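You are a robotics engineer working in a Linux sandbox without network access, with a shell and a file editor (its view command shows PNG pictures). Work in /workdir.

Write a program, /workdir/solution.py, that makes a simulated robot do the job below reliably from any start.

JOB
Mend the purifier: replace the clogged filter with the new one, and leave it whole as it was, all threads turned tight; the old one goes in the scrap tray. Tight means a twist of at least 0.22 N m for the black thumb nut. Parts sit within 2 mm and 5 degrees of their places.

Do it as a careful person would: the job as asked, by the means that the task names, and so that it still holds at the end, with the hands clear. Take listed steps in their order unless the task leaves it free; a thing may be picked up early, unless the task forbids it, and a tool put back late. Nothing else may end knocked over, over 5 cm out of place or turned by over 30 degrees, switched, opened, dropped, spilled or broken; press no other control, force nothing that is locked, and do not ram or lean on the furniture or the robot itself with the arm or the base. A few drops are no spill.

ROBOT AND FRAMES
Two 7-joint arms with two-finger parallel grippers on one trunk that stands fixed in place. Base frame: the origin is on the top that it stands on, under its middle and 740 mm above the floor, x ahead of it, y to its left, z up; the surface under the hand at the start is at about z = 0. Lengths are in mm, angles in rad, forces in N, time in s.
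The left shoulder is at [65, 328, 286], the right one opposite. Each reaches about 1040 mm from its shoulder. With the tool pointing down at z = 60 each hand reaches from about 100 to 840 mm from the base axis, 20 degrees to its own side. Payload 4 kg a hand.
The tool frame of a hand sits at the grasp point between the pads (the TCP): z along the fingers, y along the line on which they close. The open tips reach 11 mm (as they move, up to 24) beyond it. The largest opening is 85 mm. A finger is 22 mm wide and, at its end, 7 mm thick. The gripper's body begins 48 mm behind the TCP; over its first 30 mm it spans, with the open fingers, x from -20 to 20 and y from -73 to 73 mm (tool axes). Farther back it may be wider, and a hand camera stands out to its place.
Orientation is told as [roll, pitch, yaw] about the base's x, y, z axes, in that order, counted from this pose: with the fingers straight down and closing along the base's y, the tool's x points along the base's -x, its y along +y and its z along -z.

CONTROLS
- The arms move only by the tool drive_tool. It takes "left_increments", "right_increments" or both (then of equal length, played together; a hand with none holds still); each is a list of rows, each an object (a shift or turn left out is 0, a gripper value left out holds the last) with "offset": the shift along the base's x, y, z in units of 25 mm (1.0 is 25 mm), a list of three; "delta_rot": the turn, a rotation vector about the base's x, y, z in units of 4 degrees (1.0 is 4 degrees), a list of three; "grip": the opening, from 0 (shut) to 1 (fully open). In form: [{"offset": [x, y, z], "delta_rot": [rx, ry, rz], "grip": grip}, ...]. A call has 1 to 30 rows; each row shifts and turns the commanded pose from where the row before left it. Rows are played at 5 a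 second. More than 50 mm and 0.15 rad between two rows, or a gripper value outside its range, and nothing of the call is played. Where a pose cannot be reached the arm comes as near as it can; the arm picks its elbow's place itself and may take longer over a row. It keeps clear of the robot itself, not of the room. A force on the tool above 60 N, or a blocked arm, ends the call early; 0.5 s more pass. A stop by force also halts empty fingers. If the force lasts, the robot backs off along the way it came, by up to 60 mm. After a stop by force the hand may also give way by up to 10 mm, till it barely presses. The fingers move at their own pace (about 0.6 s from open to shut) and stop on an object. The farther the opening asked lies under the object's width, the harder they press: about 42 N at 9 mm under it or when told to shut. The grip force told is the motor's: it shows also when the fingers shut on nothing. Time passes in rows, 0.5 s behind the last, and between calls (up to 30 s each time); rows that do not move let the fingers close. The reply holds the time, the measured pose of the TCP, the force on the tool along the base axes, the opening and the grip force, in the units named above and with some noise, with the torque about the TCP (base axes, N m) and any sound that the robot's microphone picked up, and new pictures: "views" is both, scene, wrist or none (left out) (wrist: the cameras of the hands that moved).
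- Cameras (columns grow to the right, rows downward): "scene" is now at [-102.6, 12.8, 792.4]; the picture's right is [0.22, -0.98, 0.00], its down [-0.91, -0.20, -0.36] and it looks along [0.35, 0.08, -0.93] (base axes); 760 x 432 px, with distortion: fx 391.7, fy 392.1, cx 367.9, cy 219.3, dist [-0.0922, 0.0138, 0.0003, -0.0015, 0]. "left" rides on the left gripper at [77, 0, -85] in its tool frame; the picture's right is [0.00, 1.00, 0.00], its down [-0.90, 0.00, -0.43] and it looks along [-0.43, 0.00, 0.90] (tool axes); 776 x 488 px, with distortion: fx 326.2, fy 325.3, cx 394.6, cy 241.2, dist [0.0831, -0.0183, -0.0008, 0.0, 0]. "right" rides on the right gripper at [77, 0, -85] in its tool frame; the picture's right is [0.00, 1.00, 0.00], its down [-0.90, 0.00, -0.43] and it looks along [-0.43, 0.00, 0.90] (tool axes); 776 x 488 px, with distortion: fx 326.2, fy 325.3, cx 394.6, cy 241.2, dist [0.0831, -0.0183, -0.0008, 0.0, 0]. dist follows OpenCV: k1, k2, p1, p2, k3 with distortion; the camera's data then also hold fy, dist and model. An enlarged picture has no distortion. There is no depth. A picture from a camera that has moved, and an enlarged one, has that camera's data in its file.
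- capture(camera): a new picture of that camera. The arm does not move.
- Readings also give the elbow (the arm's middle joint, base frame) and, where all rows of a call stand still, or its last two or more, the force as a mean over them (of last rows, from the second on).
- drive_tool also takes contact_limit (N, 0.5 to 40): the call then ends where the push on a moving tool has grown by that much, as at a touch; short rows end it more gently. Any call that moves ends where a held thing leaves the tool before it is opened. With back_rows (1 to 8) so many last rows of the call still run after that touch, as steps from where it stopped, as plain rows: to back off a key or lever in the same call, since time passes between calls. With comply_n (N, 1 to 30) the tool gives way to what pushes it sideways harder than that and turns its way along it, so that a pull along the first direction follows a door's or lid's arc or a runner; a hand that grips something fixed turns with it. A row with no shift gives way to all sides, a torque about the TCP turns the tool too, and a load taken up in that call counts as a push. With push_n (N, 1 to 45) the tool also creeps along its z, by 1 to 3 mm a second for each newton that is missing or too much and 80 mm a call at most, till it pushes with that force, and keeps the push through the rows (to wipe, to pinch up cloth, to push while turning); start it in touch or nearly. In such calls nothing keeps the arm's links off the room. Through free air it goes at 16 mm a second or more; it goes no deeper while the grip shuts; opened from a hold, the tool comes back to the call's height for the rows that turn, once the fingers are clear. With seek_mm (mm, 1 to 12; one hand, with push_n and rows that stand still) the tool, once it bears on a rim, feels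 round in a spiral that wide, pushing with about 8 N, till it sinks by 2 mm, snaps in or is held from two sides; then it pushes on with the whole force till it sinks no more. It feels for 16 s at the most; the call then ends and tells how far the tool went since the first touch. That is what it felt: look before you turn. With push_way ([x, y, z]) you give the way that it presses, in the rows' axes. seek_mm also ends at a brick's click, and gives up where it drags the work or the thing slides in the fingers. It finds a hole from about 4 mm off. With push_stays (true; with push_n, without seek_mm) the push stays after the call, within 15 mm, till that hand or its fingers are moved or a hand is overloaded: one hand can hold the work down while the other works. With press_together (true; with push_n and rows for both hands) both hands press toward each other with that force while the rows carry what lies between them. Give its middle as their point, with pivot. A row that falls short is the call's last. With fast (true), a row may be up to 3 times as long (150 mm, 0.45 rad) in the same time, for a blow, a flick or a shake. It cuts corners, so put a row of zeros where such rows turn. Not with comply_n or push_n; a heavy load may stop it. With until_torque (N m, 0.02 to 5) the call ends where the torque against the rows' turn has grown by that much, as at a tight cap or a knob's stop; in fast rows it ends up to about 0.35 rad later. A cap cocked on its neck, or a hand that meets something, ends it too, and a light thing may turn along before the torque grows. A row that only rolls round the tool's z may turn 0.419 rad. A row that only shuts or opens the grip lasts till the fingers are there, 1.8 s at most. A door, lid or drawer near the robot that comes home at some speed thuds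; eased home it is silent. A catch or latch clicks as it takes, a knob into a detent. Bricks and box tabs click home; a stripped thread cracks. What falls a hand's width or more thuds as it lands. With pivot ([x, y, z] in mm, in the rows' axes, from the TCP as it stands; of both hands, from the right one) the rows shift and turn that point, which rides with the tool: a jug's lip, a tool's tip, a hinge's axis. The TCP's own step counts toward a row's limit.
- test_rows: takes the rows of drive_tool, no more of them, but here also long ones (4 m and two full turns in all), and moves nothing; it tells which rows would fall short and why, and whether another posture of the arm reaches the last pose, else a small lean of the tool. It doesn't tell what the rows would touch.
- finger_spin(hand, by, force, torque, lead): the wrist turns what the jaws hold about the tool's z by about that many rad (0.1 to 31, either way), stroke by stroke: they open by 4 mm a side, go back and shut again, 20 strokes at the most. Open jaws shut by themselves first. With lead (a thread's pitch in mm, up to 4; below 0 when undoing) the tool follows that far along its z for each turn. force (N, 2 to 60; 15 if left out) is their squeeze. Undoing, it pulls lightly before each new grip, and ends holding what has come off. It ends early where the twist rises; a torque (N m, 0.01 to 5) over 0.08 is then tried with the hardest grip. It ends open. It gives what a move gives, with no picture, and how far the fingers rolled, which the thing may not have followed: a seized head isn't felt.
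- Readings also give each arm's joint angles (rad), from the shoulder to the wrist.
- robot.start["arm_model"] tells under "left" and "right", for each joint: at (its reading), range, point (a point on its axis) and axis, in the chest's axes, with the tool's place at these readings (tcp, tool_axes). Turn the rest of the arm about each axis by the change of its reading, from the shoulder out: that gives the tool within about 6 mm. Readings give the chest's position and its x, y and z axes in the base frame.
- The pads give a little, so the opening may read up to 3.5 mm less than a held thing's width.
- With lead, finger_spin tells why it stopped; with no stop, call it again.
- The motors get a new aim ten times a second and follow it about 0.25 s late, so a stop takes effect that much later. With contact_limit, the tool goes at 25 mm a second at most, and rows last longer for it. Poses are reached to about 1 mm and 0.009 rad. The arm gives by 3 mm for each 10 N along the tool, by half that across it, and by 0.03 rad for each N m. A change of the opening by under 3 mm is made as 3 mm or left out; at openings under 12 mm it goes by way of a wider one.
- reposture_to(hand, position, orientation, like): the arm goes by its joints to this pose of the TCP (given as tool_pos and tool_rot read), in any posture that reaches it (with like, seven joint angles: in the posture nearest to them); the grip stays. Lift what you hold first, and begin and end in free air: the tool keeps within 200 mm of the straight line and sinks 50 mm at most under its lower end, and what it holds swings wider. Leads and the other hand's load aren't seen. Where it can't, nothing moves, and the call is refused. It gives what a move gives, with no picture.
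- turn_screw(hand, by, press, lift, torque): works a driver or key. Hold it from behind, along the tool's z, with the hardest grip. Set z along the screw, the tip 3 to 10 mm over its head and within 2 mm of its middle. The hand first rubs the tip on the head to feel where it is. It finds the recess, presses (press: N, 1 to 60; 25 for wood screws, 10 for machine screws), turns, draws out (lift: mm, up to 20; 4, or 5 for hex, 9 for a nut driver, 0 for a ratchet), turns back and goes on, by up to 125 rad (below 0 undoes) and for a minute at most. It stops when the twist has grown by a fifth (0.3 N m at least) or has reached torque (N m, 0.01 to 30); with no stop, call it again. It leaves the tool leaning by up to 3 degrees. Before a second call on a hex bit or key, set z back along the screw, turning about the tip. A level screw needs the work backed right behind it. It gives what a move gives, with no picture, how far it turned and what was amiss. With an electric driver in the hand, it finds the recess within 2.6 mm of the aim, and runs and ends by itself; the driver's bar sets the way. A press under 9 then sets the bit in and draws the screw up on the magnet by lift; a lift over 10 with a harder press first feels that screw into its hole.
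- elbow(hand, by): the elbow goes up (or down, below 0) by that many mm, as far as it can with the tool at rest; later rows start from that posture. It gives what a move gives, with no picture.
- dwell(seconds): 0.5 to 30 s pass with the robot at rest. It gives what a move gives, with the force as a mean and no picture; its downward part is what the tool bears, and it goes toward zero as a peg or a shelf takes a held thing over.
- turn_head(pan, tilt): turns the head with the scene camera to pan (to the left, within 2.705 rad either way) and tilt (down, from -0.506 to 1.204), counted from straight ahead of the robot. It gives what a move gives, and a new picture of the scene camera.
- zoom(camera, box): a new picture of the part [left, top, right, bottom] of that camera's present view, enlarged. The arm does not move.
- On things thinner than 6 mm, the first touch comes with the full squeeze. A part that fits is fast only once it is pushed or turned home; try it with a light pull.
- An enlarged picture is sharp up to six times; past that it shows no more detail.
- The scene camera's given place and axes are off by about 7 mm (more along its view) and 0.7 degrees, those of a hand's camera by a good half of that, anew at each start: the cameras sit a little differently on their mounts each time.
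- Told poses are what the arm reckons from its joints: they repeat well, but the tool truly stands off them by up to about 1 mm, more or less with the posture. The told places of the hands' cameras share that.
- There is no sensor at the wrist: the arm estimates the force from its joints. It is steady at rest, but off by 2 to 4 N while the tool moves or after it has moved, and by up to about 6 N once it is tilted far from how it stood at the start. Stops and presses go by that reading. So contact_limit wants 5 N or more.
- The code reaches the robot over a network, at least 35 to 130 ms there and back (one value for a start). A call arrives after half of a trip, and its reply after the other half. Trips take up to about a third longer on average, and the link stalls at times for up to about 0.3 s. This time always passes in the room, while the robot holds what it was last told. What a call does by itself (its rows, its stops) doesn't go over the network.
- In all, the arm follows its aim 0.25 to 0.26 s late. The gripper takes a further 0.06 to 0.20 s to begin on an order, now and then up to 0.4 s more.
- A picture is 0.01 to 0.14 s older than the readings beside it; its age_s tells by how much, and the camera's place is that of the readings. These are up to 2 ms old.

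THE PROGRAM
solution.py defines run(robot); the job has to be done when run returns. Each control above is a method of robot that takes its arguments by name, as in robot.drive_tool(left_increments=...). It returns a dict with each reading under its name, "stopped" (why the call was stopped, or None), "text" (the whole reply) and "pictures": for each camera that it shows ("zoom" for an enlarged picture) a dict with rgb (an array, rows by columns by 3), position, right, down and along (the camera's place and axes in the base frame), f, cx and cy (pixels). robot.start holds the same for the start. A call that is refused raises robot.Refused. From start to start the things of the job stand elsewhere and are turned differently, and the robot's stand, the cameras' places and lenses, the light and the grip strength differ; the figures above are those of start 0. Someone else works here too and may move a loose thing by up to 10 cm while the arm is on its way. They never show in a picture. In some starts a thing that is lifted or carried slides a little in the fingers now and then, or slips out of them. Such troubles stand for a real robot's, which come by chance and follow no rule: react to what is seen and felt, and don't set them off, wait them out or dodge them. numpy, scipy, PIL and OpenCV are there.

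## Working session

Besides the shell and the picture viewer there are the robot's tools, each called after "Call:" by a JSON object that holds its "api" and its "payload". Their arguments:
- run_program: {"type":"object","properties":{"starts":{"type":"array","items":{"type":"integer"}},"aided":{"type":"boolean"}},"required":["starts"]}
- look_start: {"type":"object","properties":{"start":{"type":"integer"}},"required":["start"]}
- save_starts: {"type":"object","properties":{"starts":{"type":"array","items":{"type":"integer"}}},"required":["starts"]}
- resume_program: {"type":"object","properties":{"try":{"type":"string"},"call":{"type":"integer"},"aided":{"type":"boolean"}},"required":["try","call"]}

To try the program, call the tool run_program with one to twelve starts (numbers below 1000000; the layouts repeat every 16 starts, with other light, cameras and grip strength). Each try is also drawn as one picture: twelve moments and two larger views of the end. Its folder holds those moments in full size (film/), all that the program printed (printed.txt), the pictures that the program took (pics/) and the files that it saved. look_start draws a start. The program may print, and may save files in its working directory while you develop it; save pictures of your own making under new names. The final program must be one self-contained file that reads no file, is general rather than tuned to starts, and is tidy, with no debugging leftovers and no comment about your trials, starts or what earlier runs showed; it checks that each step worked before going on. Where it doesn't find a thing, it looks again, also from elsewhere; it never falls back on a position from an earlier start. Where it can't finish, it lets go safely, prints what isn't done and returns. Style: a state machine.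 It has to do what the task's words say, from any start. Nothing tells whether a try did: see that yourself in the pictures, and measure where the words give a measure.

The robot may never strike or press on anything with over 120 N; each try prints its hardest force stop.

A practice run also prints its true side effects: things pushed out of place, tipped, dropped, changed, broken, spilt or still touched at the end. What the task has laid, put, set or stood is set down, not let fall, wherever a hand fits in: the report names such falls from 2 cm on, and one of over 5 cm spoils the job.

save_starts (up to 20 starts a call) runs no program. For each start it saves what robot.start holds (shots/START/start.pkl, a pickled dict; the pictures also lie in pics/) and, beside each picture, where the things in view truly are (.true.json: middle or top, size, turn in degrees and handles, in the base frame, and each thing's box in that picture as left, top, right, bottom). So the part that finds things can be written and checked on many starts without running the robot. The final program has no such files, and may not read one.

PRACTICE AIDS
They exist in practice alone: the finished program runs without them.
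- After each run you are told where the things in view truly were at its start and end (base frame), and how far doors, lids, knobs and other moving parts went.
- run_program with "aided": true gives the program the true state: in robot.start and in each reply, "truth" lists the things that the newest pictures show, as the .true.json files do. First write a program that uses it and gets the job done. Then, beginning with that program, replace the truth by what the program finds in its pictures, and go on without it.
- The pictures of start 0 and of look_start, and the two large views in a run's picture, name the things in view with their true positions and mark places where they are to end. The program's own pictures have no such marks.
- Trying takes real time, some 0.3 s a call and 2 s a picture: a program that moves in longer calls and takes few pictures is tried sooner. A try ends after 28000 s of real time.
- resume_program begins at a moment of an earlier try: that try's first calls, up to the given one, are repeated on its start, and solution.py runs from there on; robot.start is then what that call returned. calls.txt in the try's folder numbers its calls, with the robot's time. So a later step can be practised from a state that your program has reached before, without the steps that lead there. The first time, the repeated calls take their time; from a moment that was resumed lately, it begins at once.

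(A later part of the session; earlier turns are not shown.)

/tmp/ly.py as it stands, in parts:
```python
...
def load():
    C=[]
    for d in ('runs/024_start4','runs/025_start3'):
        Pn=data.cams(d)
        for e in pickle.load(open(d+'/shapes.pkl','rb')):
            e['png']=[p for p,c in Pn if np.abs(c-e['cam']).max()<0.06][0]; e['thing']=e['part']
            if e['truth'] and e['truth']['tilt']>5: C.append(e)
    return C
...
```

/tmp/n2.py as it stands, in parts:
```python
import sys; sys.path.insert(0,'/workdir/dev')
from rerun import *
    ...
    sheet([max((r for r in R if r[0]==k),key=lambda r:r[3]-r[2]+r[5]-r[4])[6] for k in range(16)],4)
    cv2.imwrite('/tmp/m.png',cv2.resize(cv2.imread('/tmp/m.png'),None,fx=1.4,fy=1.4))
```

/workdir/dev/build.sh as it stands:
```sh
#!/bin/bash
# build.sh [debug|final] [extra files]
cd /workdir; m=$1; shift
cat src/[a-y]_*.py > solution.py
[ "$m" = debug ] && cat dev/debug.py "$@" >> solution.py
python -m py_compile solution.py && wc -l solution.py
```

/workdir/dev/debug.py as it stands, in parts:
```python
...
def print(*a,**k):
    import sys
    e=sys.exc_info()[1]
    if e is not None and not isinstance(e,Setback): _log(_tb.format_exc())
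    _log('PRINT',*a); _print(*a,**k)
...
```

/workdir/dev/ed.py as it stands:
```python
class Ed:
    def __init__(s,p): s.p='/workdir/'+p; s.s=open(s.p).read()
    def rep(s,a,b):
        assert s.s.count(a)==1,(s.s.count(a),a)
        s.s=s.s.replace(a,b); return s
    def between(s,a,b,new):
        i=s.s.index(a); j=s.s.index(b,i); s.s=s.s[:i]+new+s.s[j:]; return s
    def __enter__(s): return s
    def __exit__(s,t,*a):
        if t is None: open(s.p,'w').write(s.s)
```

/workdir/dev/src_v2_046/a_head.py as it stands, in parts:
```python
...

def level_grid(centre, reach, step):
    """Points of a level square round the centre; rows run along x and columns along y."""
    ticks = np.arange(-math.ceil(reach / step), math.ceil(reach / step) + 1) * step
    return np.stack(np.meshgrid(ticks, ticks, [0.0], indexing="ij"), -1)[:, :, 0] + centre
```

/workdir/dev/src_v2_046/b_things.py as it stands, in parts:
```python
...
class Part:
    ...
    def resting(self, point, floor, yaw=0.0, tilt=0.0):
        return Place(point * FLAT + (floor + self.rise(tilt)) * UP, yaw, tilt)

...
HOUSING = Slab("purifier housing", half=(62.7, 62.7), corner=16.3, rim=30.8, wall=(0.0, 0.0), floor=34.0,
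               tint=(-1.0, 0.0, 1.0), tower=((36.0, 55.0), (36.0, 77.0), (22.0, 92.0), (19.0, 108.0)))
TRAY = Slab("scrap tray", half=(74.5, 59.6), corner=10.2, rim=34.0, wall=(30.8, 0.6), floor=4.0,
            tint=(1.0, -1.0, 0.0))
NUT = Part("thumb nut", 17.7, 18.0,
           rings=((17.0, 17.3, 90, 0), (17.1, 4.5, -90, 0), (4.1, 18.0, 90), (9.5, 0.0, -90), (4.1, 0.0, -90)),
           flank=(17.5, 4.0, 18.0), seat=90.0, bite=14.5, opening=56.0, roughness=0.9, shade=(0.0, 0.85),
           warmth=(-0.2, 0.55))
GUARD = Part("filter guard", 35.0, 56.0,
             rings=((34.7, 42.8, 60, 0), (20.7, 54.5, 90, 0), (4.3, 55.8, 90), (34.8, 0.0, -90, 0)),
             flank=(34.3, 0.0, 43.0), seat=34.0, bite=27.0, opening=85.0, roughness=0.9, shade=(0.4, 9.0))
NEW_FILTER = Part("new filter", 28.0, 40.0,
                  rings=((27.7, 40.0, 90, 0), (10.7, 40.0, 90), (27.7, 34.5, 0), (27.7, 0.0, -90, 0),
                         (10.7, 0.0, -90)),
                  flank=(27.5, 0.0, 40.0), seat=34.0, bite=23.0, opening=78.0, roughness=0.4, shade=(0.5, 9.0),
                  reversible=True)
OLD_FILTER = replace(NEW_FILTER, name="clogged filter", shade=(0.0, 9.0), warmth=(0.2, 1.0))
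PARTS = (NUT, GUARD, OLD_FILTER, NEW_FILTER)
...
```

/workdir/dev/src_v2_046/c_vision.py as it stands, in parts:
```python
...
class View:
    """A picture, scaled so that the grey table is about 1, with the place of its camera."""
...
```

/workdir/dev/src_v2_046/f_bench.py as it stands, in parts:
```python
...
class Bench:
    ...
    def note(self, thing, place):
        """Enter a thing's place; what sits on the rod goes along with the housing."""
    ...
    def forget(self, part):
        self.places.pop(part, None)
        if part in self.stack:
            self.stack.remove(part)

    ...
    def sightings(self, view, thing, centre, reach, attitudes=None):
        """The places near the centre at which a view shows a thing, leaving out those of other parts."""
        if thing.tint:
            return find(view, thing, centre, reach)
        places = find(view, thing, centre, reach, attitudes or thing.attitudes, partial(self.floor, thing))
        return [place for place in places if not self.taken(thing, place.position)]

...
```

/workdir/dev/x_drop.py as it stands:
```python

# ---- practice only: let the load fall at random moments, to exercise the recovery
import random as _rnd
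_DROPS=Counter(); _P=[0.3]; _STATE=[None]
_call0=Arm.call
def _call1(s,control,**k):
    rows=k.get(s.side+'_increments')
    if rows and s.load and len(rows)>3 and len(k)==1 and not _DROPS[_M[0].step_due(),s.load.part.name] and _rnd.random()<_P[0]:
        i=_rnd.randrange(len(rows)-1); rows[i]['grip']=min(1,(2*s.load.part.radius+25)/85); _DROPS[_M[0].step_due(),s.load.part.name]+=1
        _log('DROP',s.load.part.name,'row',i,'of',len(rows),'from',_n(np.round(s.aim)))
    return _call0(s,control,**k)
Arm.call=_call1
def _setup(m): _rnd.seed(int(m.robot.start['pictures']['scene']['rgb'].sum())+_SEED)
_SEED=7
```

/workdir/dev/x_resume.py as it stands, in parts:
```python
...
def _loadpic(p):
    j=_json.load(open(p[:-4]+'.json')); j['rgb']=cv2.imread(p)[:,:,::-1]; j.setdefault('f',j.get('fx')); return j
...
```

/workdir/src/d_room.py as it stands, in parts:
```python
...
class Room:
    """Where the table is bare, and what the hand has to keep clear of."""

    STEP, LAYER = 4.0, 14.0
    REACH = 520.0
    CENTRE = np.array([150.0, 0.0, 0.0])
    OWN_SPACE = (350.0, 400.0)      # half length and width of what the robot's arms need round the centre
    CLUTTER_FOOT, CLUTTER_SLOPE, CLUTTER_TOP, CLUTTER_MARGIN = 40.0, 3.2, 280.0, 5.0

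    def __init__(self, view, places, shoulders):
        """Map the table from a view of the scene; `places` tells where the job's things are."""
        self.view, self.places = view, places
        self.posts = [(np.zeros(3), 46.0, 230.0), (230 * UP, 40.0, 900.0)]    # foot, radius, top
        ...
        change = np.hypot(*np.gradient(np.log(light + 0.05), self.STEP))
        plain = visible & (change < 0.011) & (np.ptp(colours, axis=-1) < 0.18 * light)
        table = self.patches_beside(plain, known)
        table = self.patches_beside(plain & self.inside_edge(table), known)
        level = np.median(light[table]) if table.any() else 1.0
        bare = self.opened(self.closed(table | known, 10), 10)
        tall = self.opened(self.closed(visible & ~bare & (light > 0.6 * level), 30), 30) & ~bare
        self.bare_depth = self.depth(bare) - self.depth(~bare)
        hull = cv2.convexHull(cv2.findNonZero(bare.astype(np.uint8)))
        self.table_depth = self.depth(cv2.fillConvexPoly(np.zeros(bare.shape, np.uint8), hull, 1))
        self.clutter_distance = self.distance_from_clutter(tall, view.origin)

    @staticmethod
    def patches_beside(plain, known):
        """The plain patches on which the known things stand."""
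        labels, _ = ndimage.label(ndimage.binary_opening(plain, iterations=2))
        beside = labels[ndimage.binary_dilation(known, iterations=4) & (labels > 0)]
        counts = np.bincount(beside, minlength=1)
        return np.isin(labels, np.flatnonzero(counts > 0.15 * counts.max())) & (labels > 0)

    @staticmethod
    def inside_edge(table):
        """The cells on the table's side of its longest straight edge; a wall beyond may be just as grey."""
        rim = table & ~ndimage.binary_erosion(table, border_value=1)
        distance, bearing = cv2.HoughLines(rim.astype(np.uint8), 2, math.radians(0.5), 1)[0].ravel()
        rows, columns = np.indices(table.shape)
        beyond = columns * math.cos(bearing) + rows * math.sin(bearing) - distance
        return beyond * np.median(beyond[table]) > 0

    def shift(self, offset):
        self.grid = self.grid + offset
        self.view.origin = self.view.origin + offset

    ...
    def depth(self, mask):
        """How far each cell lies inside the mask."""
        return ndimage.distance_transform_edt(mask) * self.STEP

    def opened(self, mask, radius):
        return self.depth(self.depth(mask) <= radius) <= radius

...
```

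View /tmp/m.png

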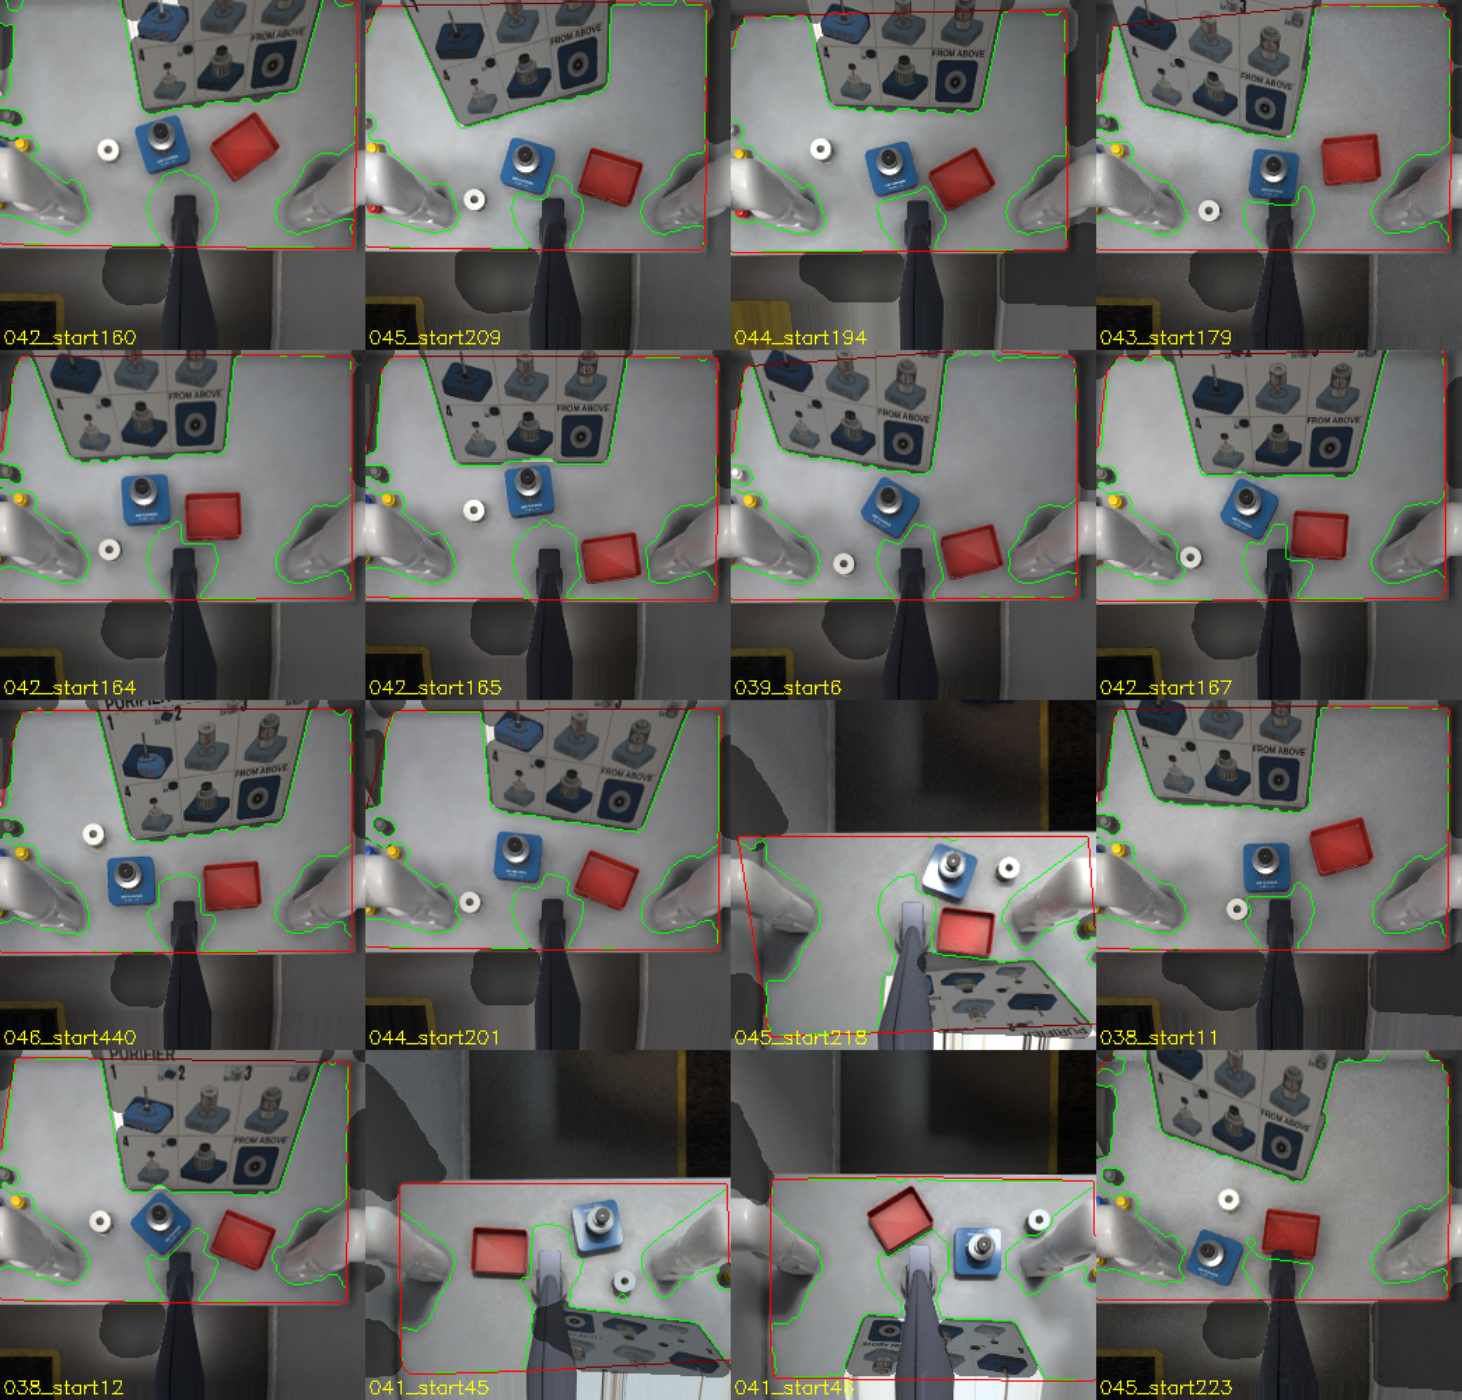

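```bash
cd /workdir; python - <<'E'
import sys; sys.path.insert(0,'/workdir/dev')
from ed import Ed
with Ed('src/d_room.py') as e:
    e.rep('cv2.findNonZero(bare.astype(np.uint8))','cv2.findNonZero(self.opened(bare, 25).astype(np.uint8))')
E
dev/build.sh final; python /tmp/n2.py; dev/build.sh debug
```

```text
1847 solution.py
0 -38 670 -500 520 | -34 646 -464 520 | -54 650 -472 520
1 -50 646 -408 520 | -50 634 -428 520 | -42 670 -452 520 | -34 646 -432 520
2 -34 670 -424 520 | -42 638 -424 520 | -50 642 -440 520 | -42 650 -428 520
3 -46 646 -484 520 | -42 658 -492 520 | -58 646 -484 520 | -34 646 -468 520
4 -42 658 -484 520 | -50 634 -488 520 | -42 630 -452 520
5 -42 654 -484 520 | -34 642 -464 520 | -34 650 -468 520
6 -42 670 -468 520 | -50 634 -468 520 | -42 646 -472 520 | -34 638 -468 520
7 -46 670 -476 520 | -42 638 -468 520 | -34 634 -464 520
8 -54 634 -480 520 | -34 650 -480 520 | -50 618 -464 520 | -50 646 -484 520
9 -42 642 -488 520 | -34 654 -476 520 | -42 646 -488 520 | -34 646 -468 520
10 -202 306 -520 432 | -266 286 -520 412 | -286 282 -520 420 | -278 286 -520 420
11 -42 654 -488 520 | -42 642 -464 520 | -46 634 -476 520 | -50 630 -464 520
12 -50 650 -472 520 | -58 622 -480 520 | -42 638 -468 520 | -42 638 -468 520
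13 -210 294 -520 408 | -210 294 -520 408 | -210 294 -520 408 | -254 290 -520 424 | -266 286 -520 416 | -198 286 -520 416
14 -234 294 -520 424 | -274 306 -520 408 | -202 282 -520 412
15 -34 670 -480 520 | -34 646 -480 520 | -54 634 -464 520 | -58 630 -472 520 | -58 630 -472 520 | -42 670 -488 520
1926 solution.py
```

View /tmp/m.png

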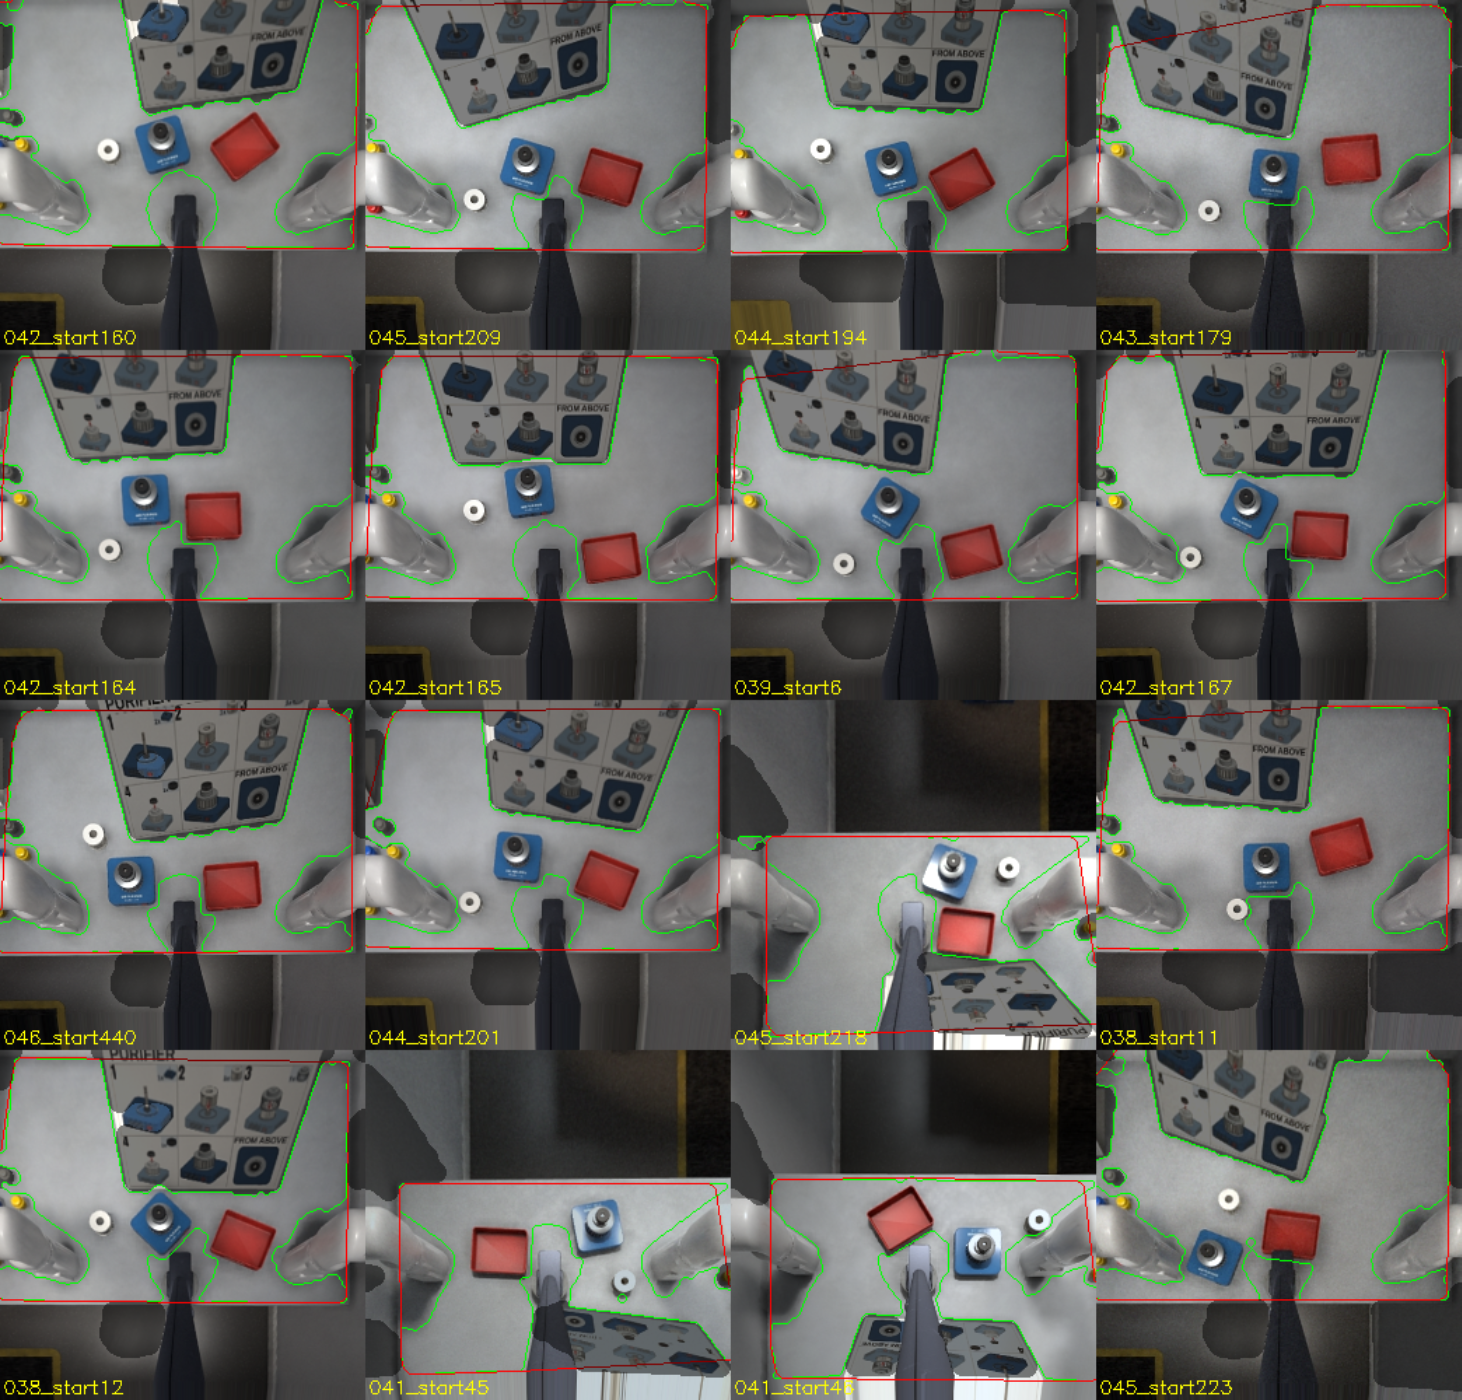

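```bash
cd /workdir; sed -i 's/    REACH = 520.0/    REACH = 620.0/' src/d_room.py; dev/build.sh final; sed -i 's/fx=1.4,fy=1.4/fx=1.2,fy=1.2/; s/\[:250\]/[:260]/' /tmp/n2.py; python /tmp/n2.py; ls dev; grep -n "Room.REACH\|self.REACH" src/*.py
```

```text
1847 solution.py
0 -38 678 -500 620 | -30 646 -464 620 | -54 650 -472 620
1 -50 646 -408 620 | -50 634 -428 620 | -42 662 -452 620 | -38 646 -432 620
2 -30 670 -424 620 | -46 638 -424 620 | -50 642 -440 620 | -42 650 -428 620
3 -46 646 -484 620 | -38 658 -492 620 | -54 646 -484 620 | -42 646 -468 620
4 -38 658 -484 620 | -46 634 -488 620 | -38 630 -452 620
5 -38 654 -484 620 | -38 642 -464 620 | -38 650 -468 620
6 -38 770 -620 620 | -46 634 -468 620 | -38 646 -472 620 | -38 630 -468 620
7 -38 666 -476 620 | -38 638 -468 620 | -38 634 -464 620
8 -54 634 -480 620 | -42 650 -480 620 | -54 618 -464 620 | -46 646 -484 620
9 -38 642 -488 620 | -38 654 -476 620 | -38 646 -488 620 | -38 646 -468 620
10 -202 302 -620 432 | -266 286 -620 412 | -286 282 -620 420 | -278 286 -620 420
11 -46 770 -620 620 | -38 642 -464 620 | -46 634 -476 620 | -46 630 -464 620
12 -46 650 -472 620 | -58 622 -480 620 | -46 638 -468 620 | -46 638 -468 620
13 -214 298 -620 408 | -214 298 -620 408 | -214 298 -620 408 | -254 290 -620 424 | -266 290 -620 416 | -198 286 -620 416
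14 -234 294 -620 424 | -274 306 -620 408 | -202 282 -620 412
15 -30 770 -620 620 | -30 646 -480 620 | -54 634 -464 620 | -58 630 -472 620 | -58 630 -472 620 | -38 770 -620 620
base.py
build.sh
c.sh
cand.py
data.py
debug.py
draw.py
ed.py
lib.py
mont.py
plan.py
rerun.py
roomview.py
show.sh
solution_046.py
src_v2_046
sv.py
tol.py
x_drop.py
x_look.py
x_resume.py
x_shapes.py
x_slip.py
x_tip.py
src/d_room.py:41:        self.grid = level_grid(self.CENTRE, self.REACH, self.STEP)
```

View /tmp/m.png

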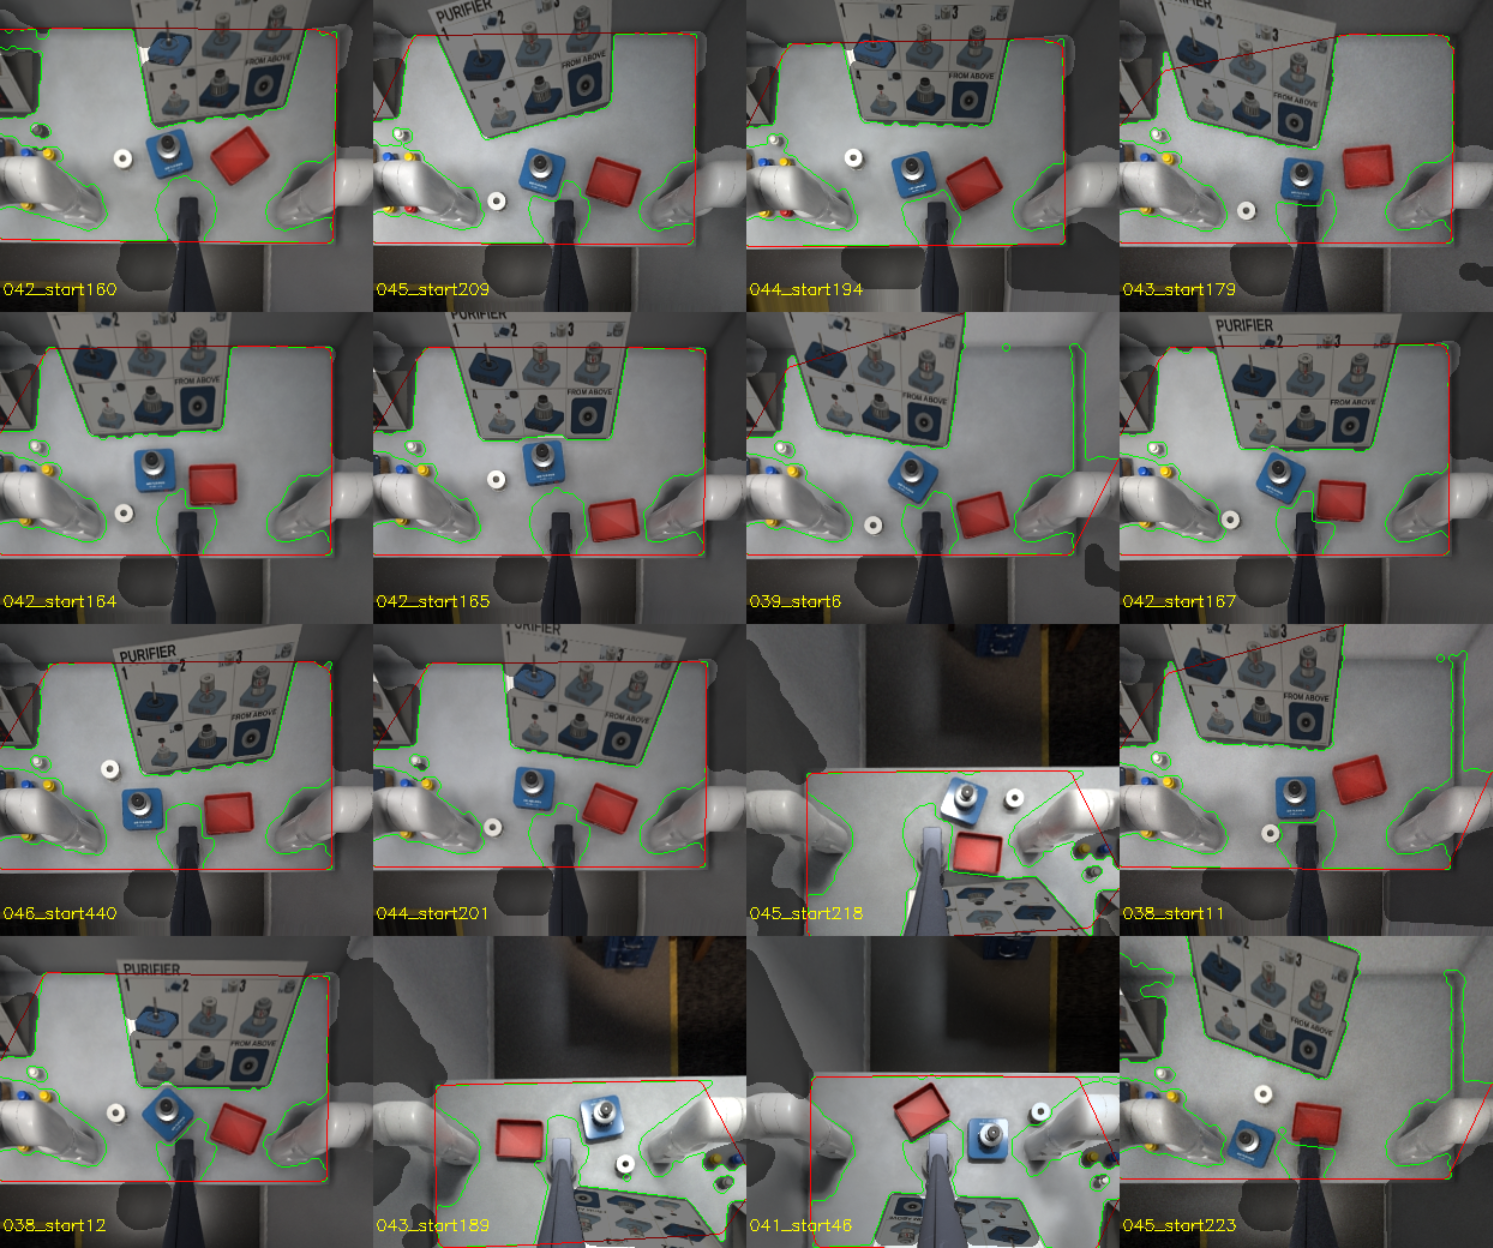

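```bash
cd /workdir; python - <<'E'
import sys; sys.path.insert(0,'/workdir/dev')
from ed import Ed
with Ed('src/d_room.py') as e:
    e.rep('''    REACH = 620.0
''','''    REACH = (460.0, 620.0)          # half length and width of the map
''')
with Ed('src/a_head.py') as e:
    e.between('''def level_grid(''','''    return np.stack(np.meshgrid(ticks''','''def level_grid(centre, reach, step):
    """Points of a level square or rectangle round the centre; rows run along x and columns along y."""
    ticks = [np.arange(-count, count + 1) * step for count in np.ceil(np.broadcast_to(reach, 2) / step)]
''')
    e.rep('np.meshgrid(ticks, ticks, [0.0]','np.meshgrid(*ticks, [0.0]')
E
sed -n '/^def level_grid/,+4p' src/a_head.py; dev/build.sh final; python /tmp/n2.py; cat dev/x_resume.py
```

```text
def level_grid(centre, reach, step):
    """Points of a level square or rectangle round the centre; rows run along x and columns along y."""
    ticks = [np.arange(-count, count + 1) * step for count in np.ceil(np.broadcast_to(reach, 2) / step)]
    return np.stack(np.meshgrid(*ticks, [0.0], indexing="ij"), -1)[:, :, 0] + centre
1847 solution.py
0 -38 610 -500 620 | -30 610 -464 620 | -54 610 -472 620
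1 -50 610 -408 620 | -50 610 -428 620 | -42 610 -452 620 | -38 610 -432 620
2 -30 610 -424 620 | -46 610 -424 620 | -50 610 -440 620 | -42 610 -428 620
3 -46 610 -484 620 | -38 610 -492 620 | -54 610 -484 620 | -42 610 -468 620
4 -38 610 -484 620 | -46 610 -488 620 | -38 610 -452 620
5 -38 610 -484 620 | -38 610 -464 620 | -38 610 -468 620
6 -38 610 -468 620 | -46 610 -468 620 | -38 610 -472 620 | -38 610 -468 620
7 -38 610 -476 620 | -38 610 -468 620 | -38 610 -464 620
8 -54 610 -480 620 | -42 610 -480 620 | -54 610 -464 620 | -46 610 -484 620
9 -38 610 -488 620 | -38 610 -476 620 | -38 610 -488 620 | -38 610 -468 620
10 -202 302 -620 432 | -266 286 -620 412 | -286 282 -620 420 | -278 286 -620 420
11 -46 610 -488 620 | -38 610 -464 620 | -46 610 -476 620 | -46 610 -464 620
12 -46 610 -472 620 | -58 610 -480 620 | -46 610 -468 620 | -46 610 -468 620
13 -214 298 -620 408 | -214 298 -620 408 | -214 298 -620 408 | -254 290 -620 424 | -266 290 -620 416 | -198 286 -620 416
14 -234 294 -620 424 | -274 306 -620 408 | -202 282 -620 412
15 -30 610 -480 620 | -30 610 -480 620 | -54 610 -464 620 | -58 610 -472 620 | -58 610 -472 620 | -38 610 -488 620

# ---- practice only: rebuild what the program knew at a call of an earlier try, and drop parts on purpose
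import glob as _glob, json as _json
def _loadpic(p):
    j=_json.load(open(p[:-4]+'.json')); j['rgb']=cv2.imread(p)[:,:,::-1]; j.setdefault('f',j.get('fx')); return j
def _restore(m,folder,n,lost=()):
    d='/workdir/runs/'+folder; E=[e for e in _pk.load(open(d+'/finds.pkl','rb')) if e['n']<=n]
    T={}
    for e in E: T.update(e['all'])
    v=View(_loadpic([x for x in sorted(_glob.glob(d+'/pics/*_scene.png')) if '000_' not in x][0]))
    for t in (HOUSING,TRAY,NEW_FILTER):
        for p in m.bench.sightings(v,t,Room.CENTRE,380,[(0.,0.)])[:1]: m.bench.note(t,p)
    m.room=Room(v,m.places,[a.shoulder for a in m.arms])
    off=(np.array(E[0]['all'][_NAMES[HOUSING]]['centre'])-m.places[HOUSING].position)*FLAT; m.scene_offset=off; m.room.shift(off)
    m.arms.sort(key=lambda a:a.shoulder[1]*m.places[HOUSING].position[1]); m.arm=m.arms[0]; m.arms[1].parked=True; m.robot.side=m.arm.side
    m.arm.mount=[e['mount'] for e in E if e['mount'] is not None][-1]
    for p in PARTS: m.bench.forget(p)
    for t in (HOUSING,TRAY): x=T[_NAMES[t]]; m.places[t]=Place(np.array(x['centre'])*FLAT,math.radians(x['yaw']))
    for p in (OLD_FILTER,NEW_FILTER,GUARD,NUT):
        if p in lost: continue
        x=T.get(_NAMES[p]); c=np.array(x['centre']) if x else m.places[HOUSING].position
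        m.bench.note(p,p.resting(c,round(x['foot_top_z'][0]) if x else p.seat,m.arm.aim[3]))
    m.scrapped=OLD_FILTER in m.places and m.bench.lies_in(OLD_FILTER,TRAY)
    s=Mender.survey
    def first(self): Mender.survey=s; return self.due()
    Mender.survey=first
class _Enough(BaseException): pass
def _stop_at(name):
    def g(s): raise _Enough()
    setattr(Mender,name,g)
_run0=run
def run(robot):
    try: _run0(robot)
    except _Enough:
        _M[0].arm.look(); _print('reached the end of the experiment'); _pk.dump(_DATA,open('finds.pkl','wb'))
```

View /tmp/m.png

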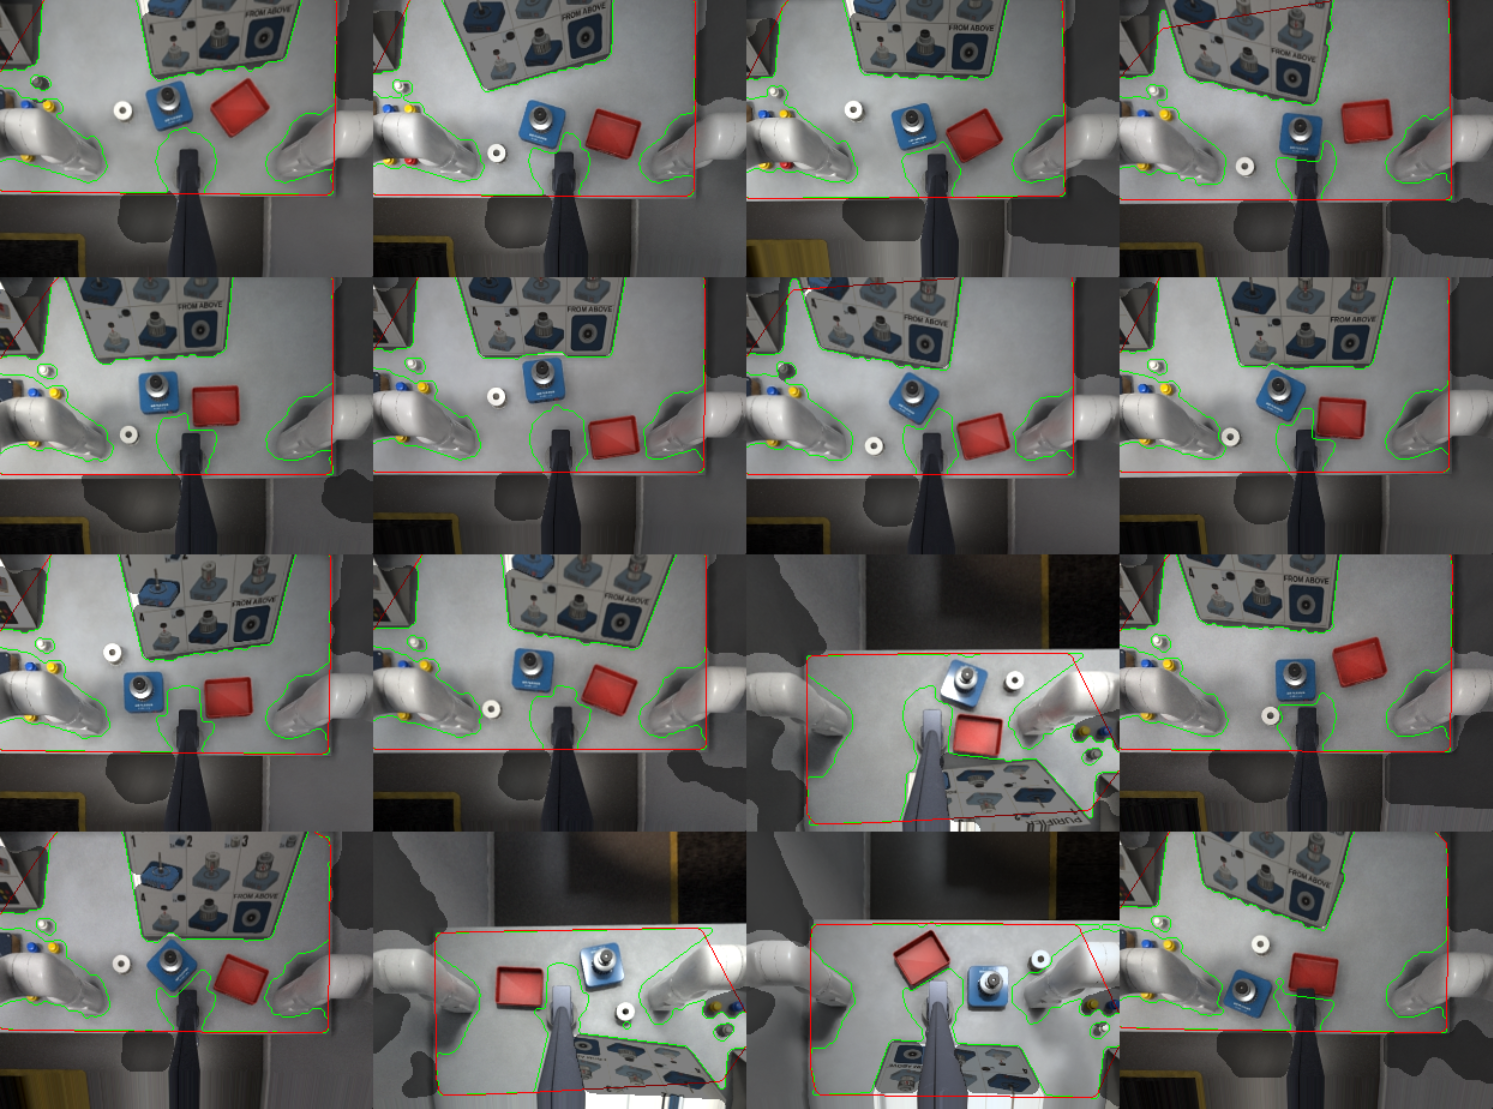

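```bash
cd /workdir; python - <<'E'
import sys; sys.path.insert(0,'/workdir/dev')
from ed import Ed
with Ed('src/d_room.py') as e:
    e.between('''        hull = cv2.convexHull(cv2.findNonZero''','''        self.clutter_distance = self.distance_from''','''        self.table_depth = self.depth(self.hull(self.opened(bare, 25)))
''')
    e.rep('''    def shift(self, offset):
''','''    @staticmethod
    def hull(mask):
        """The mask's convex hull, short of the map's border."""
        corners = cv2.convexHull(cv2.findNonZero(mask.astype(np.uint8)))
        return ndimage.binary_erosion(cv2.fillConvexPoly(np.zeros(mask.shape, np.uint8), corners, 1))

    def shift(self, offset):
''')
E
cat > /tmp/x_491.py <<'E'

def _setup(m):
    d='/workdir/runs/046_start491'
    v=View(_loadpic(d+'/pics/011_scene.png'))
    for t in (HOUSING,TRAY,NEW_FILTER):
        for p in m.bench.sightings(v,t,Room.CENTRE,380,[(0.,0.)])[:1]: m.bench.note(t,p)
    m.room=Room(v,m.places,[a.shoulder for a in m.arms])
    m.arms.sort(key=lambda a:a.shoulder[1]*m.places[HOUSING].position[1]); m.arm=m.arms[0]; m.arms[1].parked=True; m.robot.side=m.arm.side
    for p in PARTS: m.bench.forget(p)
    m.bench.note(NEW_FILTER,NEW_FILTER.resting(m.places[HOUSING].position,34))
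    off=np.array([184.,38,0])-m.places[HOUSING].position
    m.bench.note(NUT,NUT.resting(np.array([186.,170,0])-off,0)); m.bench.note(OLD_FILTER,OLD_FILTER.resting(np.array([238.,-167,0])-off,4)); m.scrapped=True; m.fallen.add(GUARD)
E
dev/build.sh debug dev/x_resume.py /tmp/x_491.py
```

```text
1978 solution.py
```

Call:
{"api": "resume_program", "payload": {"try": "046_start491", "call": 195, "aided": true}}

```text
start 491: the program ran to its end; ended at 1174 s after 320 calls; force stops 0; side effects: as yellow was pushed out of place; picture: runs/047_start491/film.png
truly, at the start (base frame, mm): blue purifier housing middle [181.0, 37.0, 51.0], turned -88.0 degrees; new filter middle [63.0, 115.0, 20.0], turned -10.0 degrees; steel filter guard middle [181.0, 37.0, 62.0], turned -88.0 degrees; black thumb nut middle [181.0, 37.0, 99.0], turned -88.0 degrees; clogged filter middle [181.0, 37.0, 54.0], turned -88.0 degrees; scrap top [239.0, -166.0, 4.0], turned -74.0 degrees; leaflet middle [469.0, 135.0, 133.0], turned -94.0 degrees; scrap tray middle [239.0, -166.0, 18.0], turned -74.0 degrees; small white push button middle [303.0, 480.0, 18.0], turned -90.0 degrees; yellow push button middle [228.0, 445.0, 18.0], turned -90.0 degrees; blue push button middle [228.0, 515.0, 18.0], turned -90.0 degrees
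truly, at the end (base frame, mm): blue purifier housing middle [184.0, 34.0, 51.0], turned -91.0 degrees; new filter middle [183.0, 34.0, 54.0], turned -13.0 degrees; steel filter guard middle [184.0, 34.0, 62.0], turned -9.0 degrees; black thumb nut middle [184.0, 34.0, 99.0], turned 128.0 degrees; clogged filter middle [238.0, -167.0, 24.0], turned -89.0 degrees; scrap top [239.0, -166.0, 4.0], turned -74.0 degrees; scrap tray middle [239.0, -166.0, 18.0], turned -74.0 degrees; leaflet middle [469.0, 135.0, 133.0], turned -94.0 degrees
Setback while trying to put the guard back: the filter guard is not in sight
The thumb nut took a twist of about 0.46 N m.
The purifier is mended.
```

```bash
cd /workdir; d=runs/047_start491; grep -E "=====|MAKEOUT|NEWS|PRINT|FIND filter guard|LOAD|STOP" $d/log.txt | cut -c1-190 | head -70; python - <<'E'
import pickle
for e in pickle.load(open('/workdir/runs/047_start491/finds.pkl','rb')):
    b=[(n,t['centre'],t['tilt']) for n,t in e['all'].items() if 'button' in n]
    if b and e['n']<140: print(e['n'],[(n.replace(' push button',''),[round(x) for x in c],t) for n,c,t in b if c[0]>150])
E
```

```text
===== survey ['new filter']
===== search ['new filter']
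   FIND filter guard r120 none err None 10.8s
   MAKEOUT filter guard [183 38 0] none truth ([233.0, 444.0, 28.0], 180) 17.3s
   NEWS ['[66 115]', '[182 167]', '[210 43]', '[230 -161]', '[234 443]']
   MAKEOUT filter guard [210 43 0] none truth ([233.0, 444.0, 28.0], 180) 16.4s
   MAKEOUT filter guard [66 115 0] none truth ([233.0, 444.0, 28.0], 180) 7.2s
   MAKEOUT filter guard [234 443 0] [228.5 447.2 28] yaw -18 tilt 180 sup 0.00 truth ([233.0, 444.0, 28.0], 180) 8.2s
===== fit_guard ['new filter']
   FIND filter guard r16 [232.7 441.2 28] yaw 162 tilt 180 sup 0.52 n1 err [-0.3 -2.8 0] 0.3s
   FIND filter guard r16 [232.4 444.5 28] yaw 342 tilt 180 sup 0.64 n2 err [-0.6 0.5 0] 0.3s
   LOAD filter guard  err [0.1 0.3 0.2] 93
120 t706 drive_ r 13r contact_limit=7.0 [122.3 152.5 40.4] [0 0.87 -0.52] F [-3.3 0.7 0.8] Mz 0.29 gap 68.8 q7 2.6 E [315 -97 526]  STOP stopped in row 12 (right hand): the force on the tool
   FIND filter guard r16 [115.5 150 35] yaw 149 tilt 90 sup 0.76 n2 err [-1.5 1 0] 0.2s
   FIND filter guard r16 none err None 0.2s
   FIND filter guard r130 none err None 1.1s
   FIND filter guard r16 [116.1 149.5 35] yaw 150 tilt 90 sup 0.55 n1 err [-0.9 0.5 0] 0.2s
   FIND filter guard r16 [117.1 149.3 35] yaw 148 tilt 90 sup 0.59 n1 err [0.1 0.3 0] 0.2s
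   LOAD filter guard  err [-0.7 0.5 -0.1] 2
191 t799 drive_ r 13r contact_limit=7.0 [74.6 181.6 32.9] [0 -0.72 -2.65] F [-2.2 0 1.9] Mz 0.33 gap 69.9 q7 -0.7 E [218 25 447]  STOP stopped in row 13 (right hand): the force on the tool c
   FIND filter guard r16 [68.6 177.7 28] yaw -152 tilt 0 sup 0.70 n1 err [-2.4 -1.3 0] 0.2s
   FIND filter guard r16 [70.3 179.1 28] yaw -152 tilt 0 sup 0.77 n1 err [-0.7 0.1 0] 0.2s
   FIND filter guard r16 none err None 0.2s
   FIND filter guard r130 none err None 1.0s
PRINT Setback while trying to put the guard back: the filter guard is not in sight
===== recover ['new filter']
===== search ['new filter']
   FIND filter guard r120 [70.6 179 28] yaw -0 tilt 0 sup 0.74 n2 err [-0.4 0 0] 8.8s
   MAKEOUT filter guard [71 179 0] [70.2 179.1 28] yaw -3 tilt 0 sup 0.00 truth ([71.0, 179.0, 28.0], 0) 7.9s
===== fit_guard ['new filter']
   FIND filter guard r16 [70 179.1 28] yaw -3 tilt 0 sup 0.67 n1 err [-1 0.1 0] 0.2s
   FIND filter guard r16 [69.9 179.3 28] yaw -3 tilt 0 sup 0.74 n1 err [-1.1 0.3 0] 0.2s
   LOAD filter guard  err [0.7 -2.1 1.8] 2
247 t886 drive_ r 23r contact_limit=7.0 [183.9 36.9 71.4] [0 0.18 2.05] F [-0.2 -1.9 0.3] Mz 0.26 gap 69.2 q7 -2.3 E [80 -85 627]  STOP stopped in row 19 (right hand): the force on the tool 
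248 t887 drive_ r 6r contact_limit=11.0 [183.7 36.9 69.5] [0 0.18 2.05] F [-2.4 -2.6 2] Mz 0.18 gap 69.2 q7 -2.4 E [79 -83 626]  STOP stopped in row 5 (right hand): the force on the tool cha
   LOAD filter guard CHANGED [-2.2 0 1.92] -0.01 err [-0.2 -0.1 -0.4] 0
   FIND filter guard r16 [183.6 33.6 62] yaw 116 tilt 0 sup 0.84 n1 err [-0.4 -0.4 0] 0.2s
===== fit_nut ['new filter', 'filter guard']
   LOAD thumb nut  err [0.6 -0.7 -0.3] 1
274 t932 drive_ r 11r contact_limit=7.0 [183.3 34.3 124.4] [-0 0.01 2.55] F [-3.5 -0.2 2.4] Mz 0.14 gap 35.5 q7 -1.8 E [106 -161 668]  STOP stopped in row 10 (right hand): the force on the t
===== run_nut_down ['new filter', 'filter guard', 'thumb nut']
297 t1148 finger r by=12.5 lead=1.25 force=12.0 torque=0.08 [184.2 35.4 118.6] [0 -0 -1.84] F [-1.9 0.4 1.4] Mz 0.02 gap 52.4 q7 -0.2 E [169 -175 661] 0.035 STOP the twist at the wrist rose 
===== tighten ['new filter', 'filter guard', 'thumb nut']
PRINT The thumb nut took a twist of about 0.46 N m.
===== withdraw ['new filter', 'filter guard', 'thumb nut']
PRINT The purifier is mended.
9 []
65 []
77 [('small white', [303, 480, 18], 0), ('blue', [230, 535, 18], 0)]
89 [('small white', [303, 480, 18], 0), ('blue', [230, 535, 18], 0)]
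93 [('small white', [303, 480, 18], 0), ('blue', [230, 535, 18], 0)]
124 [('blue', [230, 535, 18], 0), ('small white', [303, 480, 18], 0)]
```

```bash
cd /workdir; awk 'length>115' src/*.py; dev/build.sh debug dev/x_drop.py
```

```text
1945 solution.py
```

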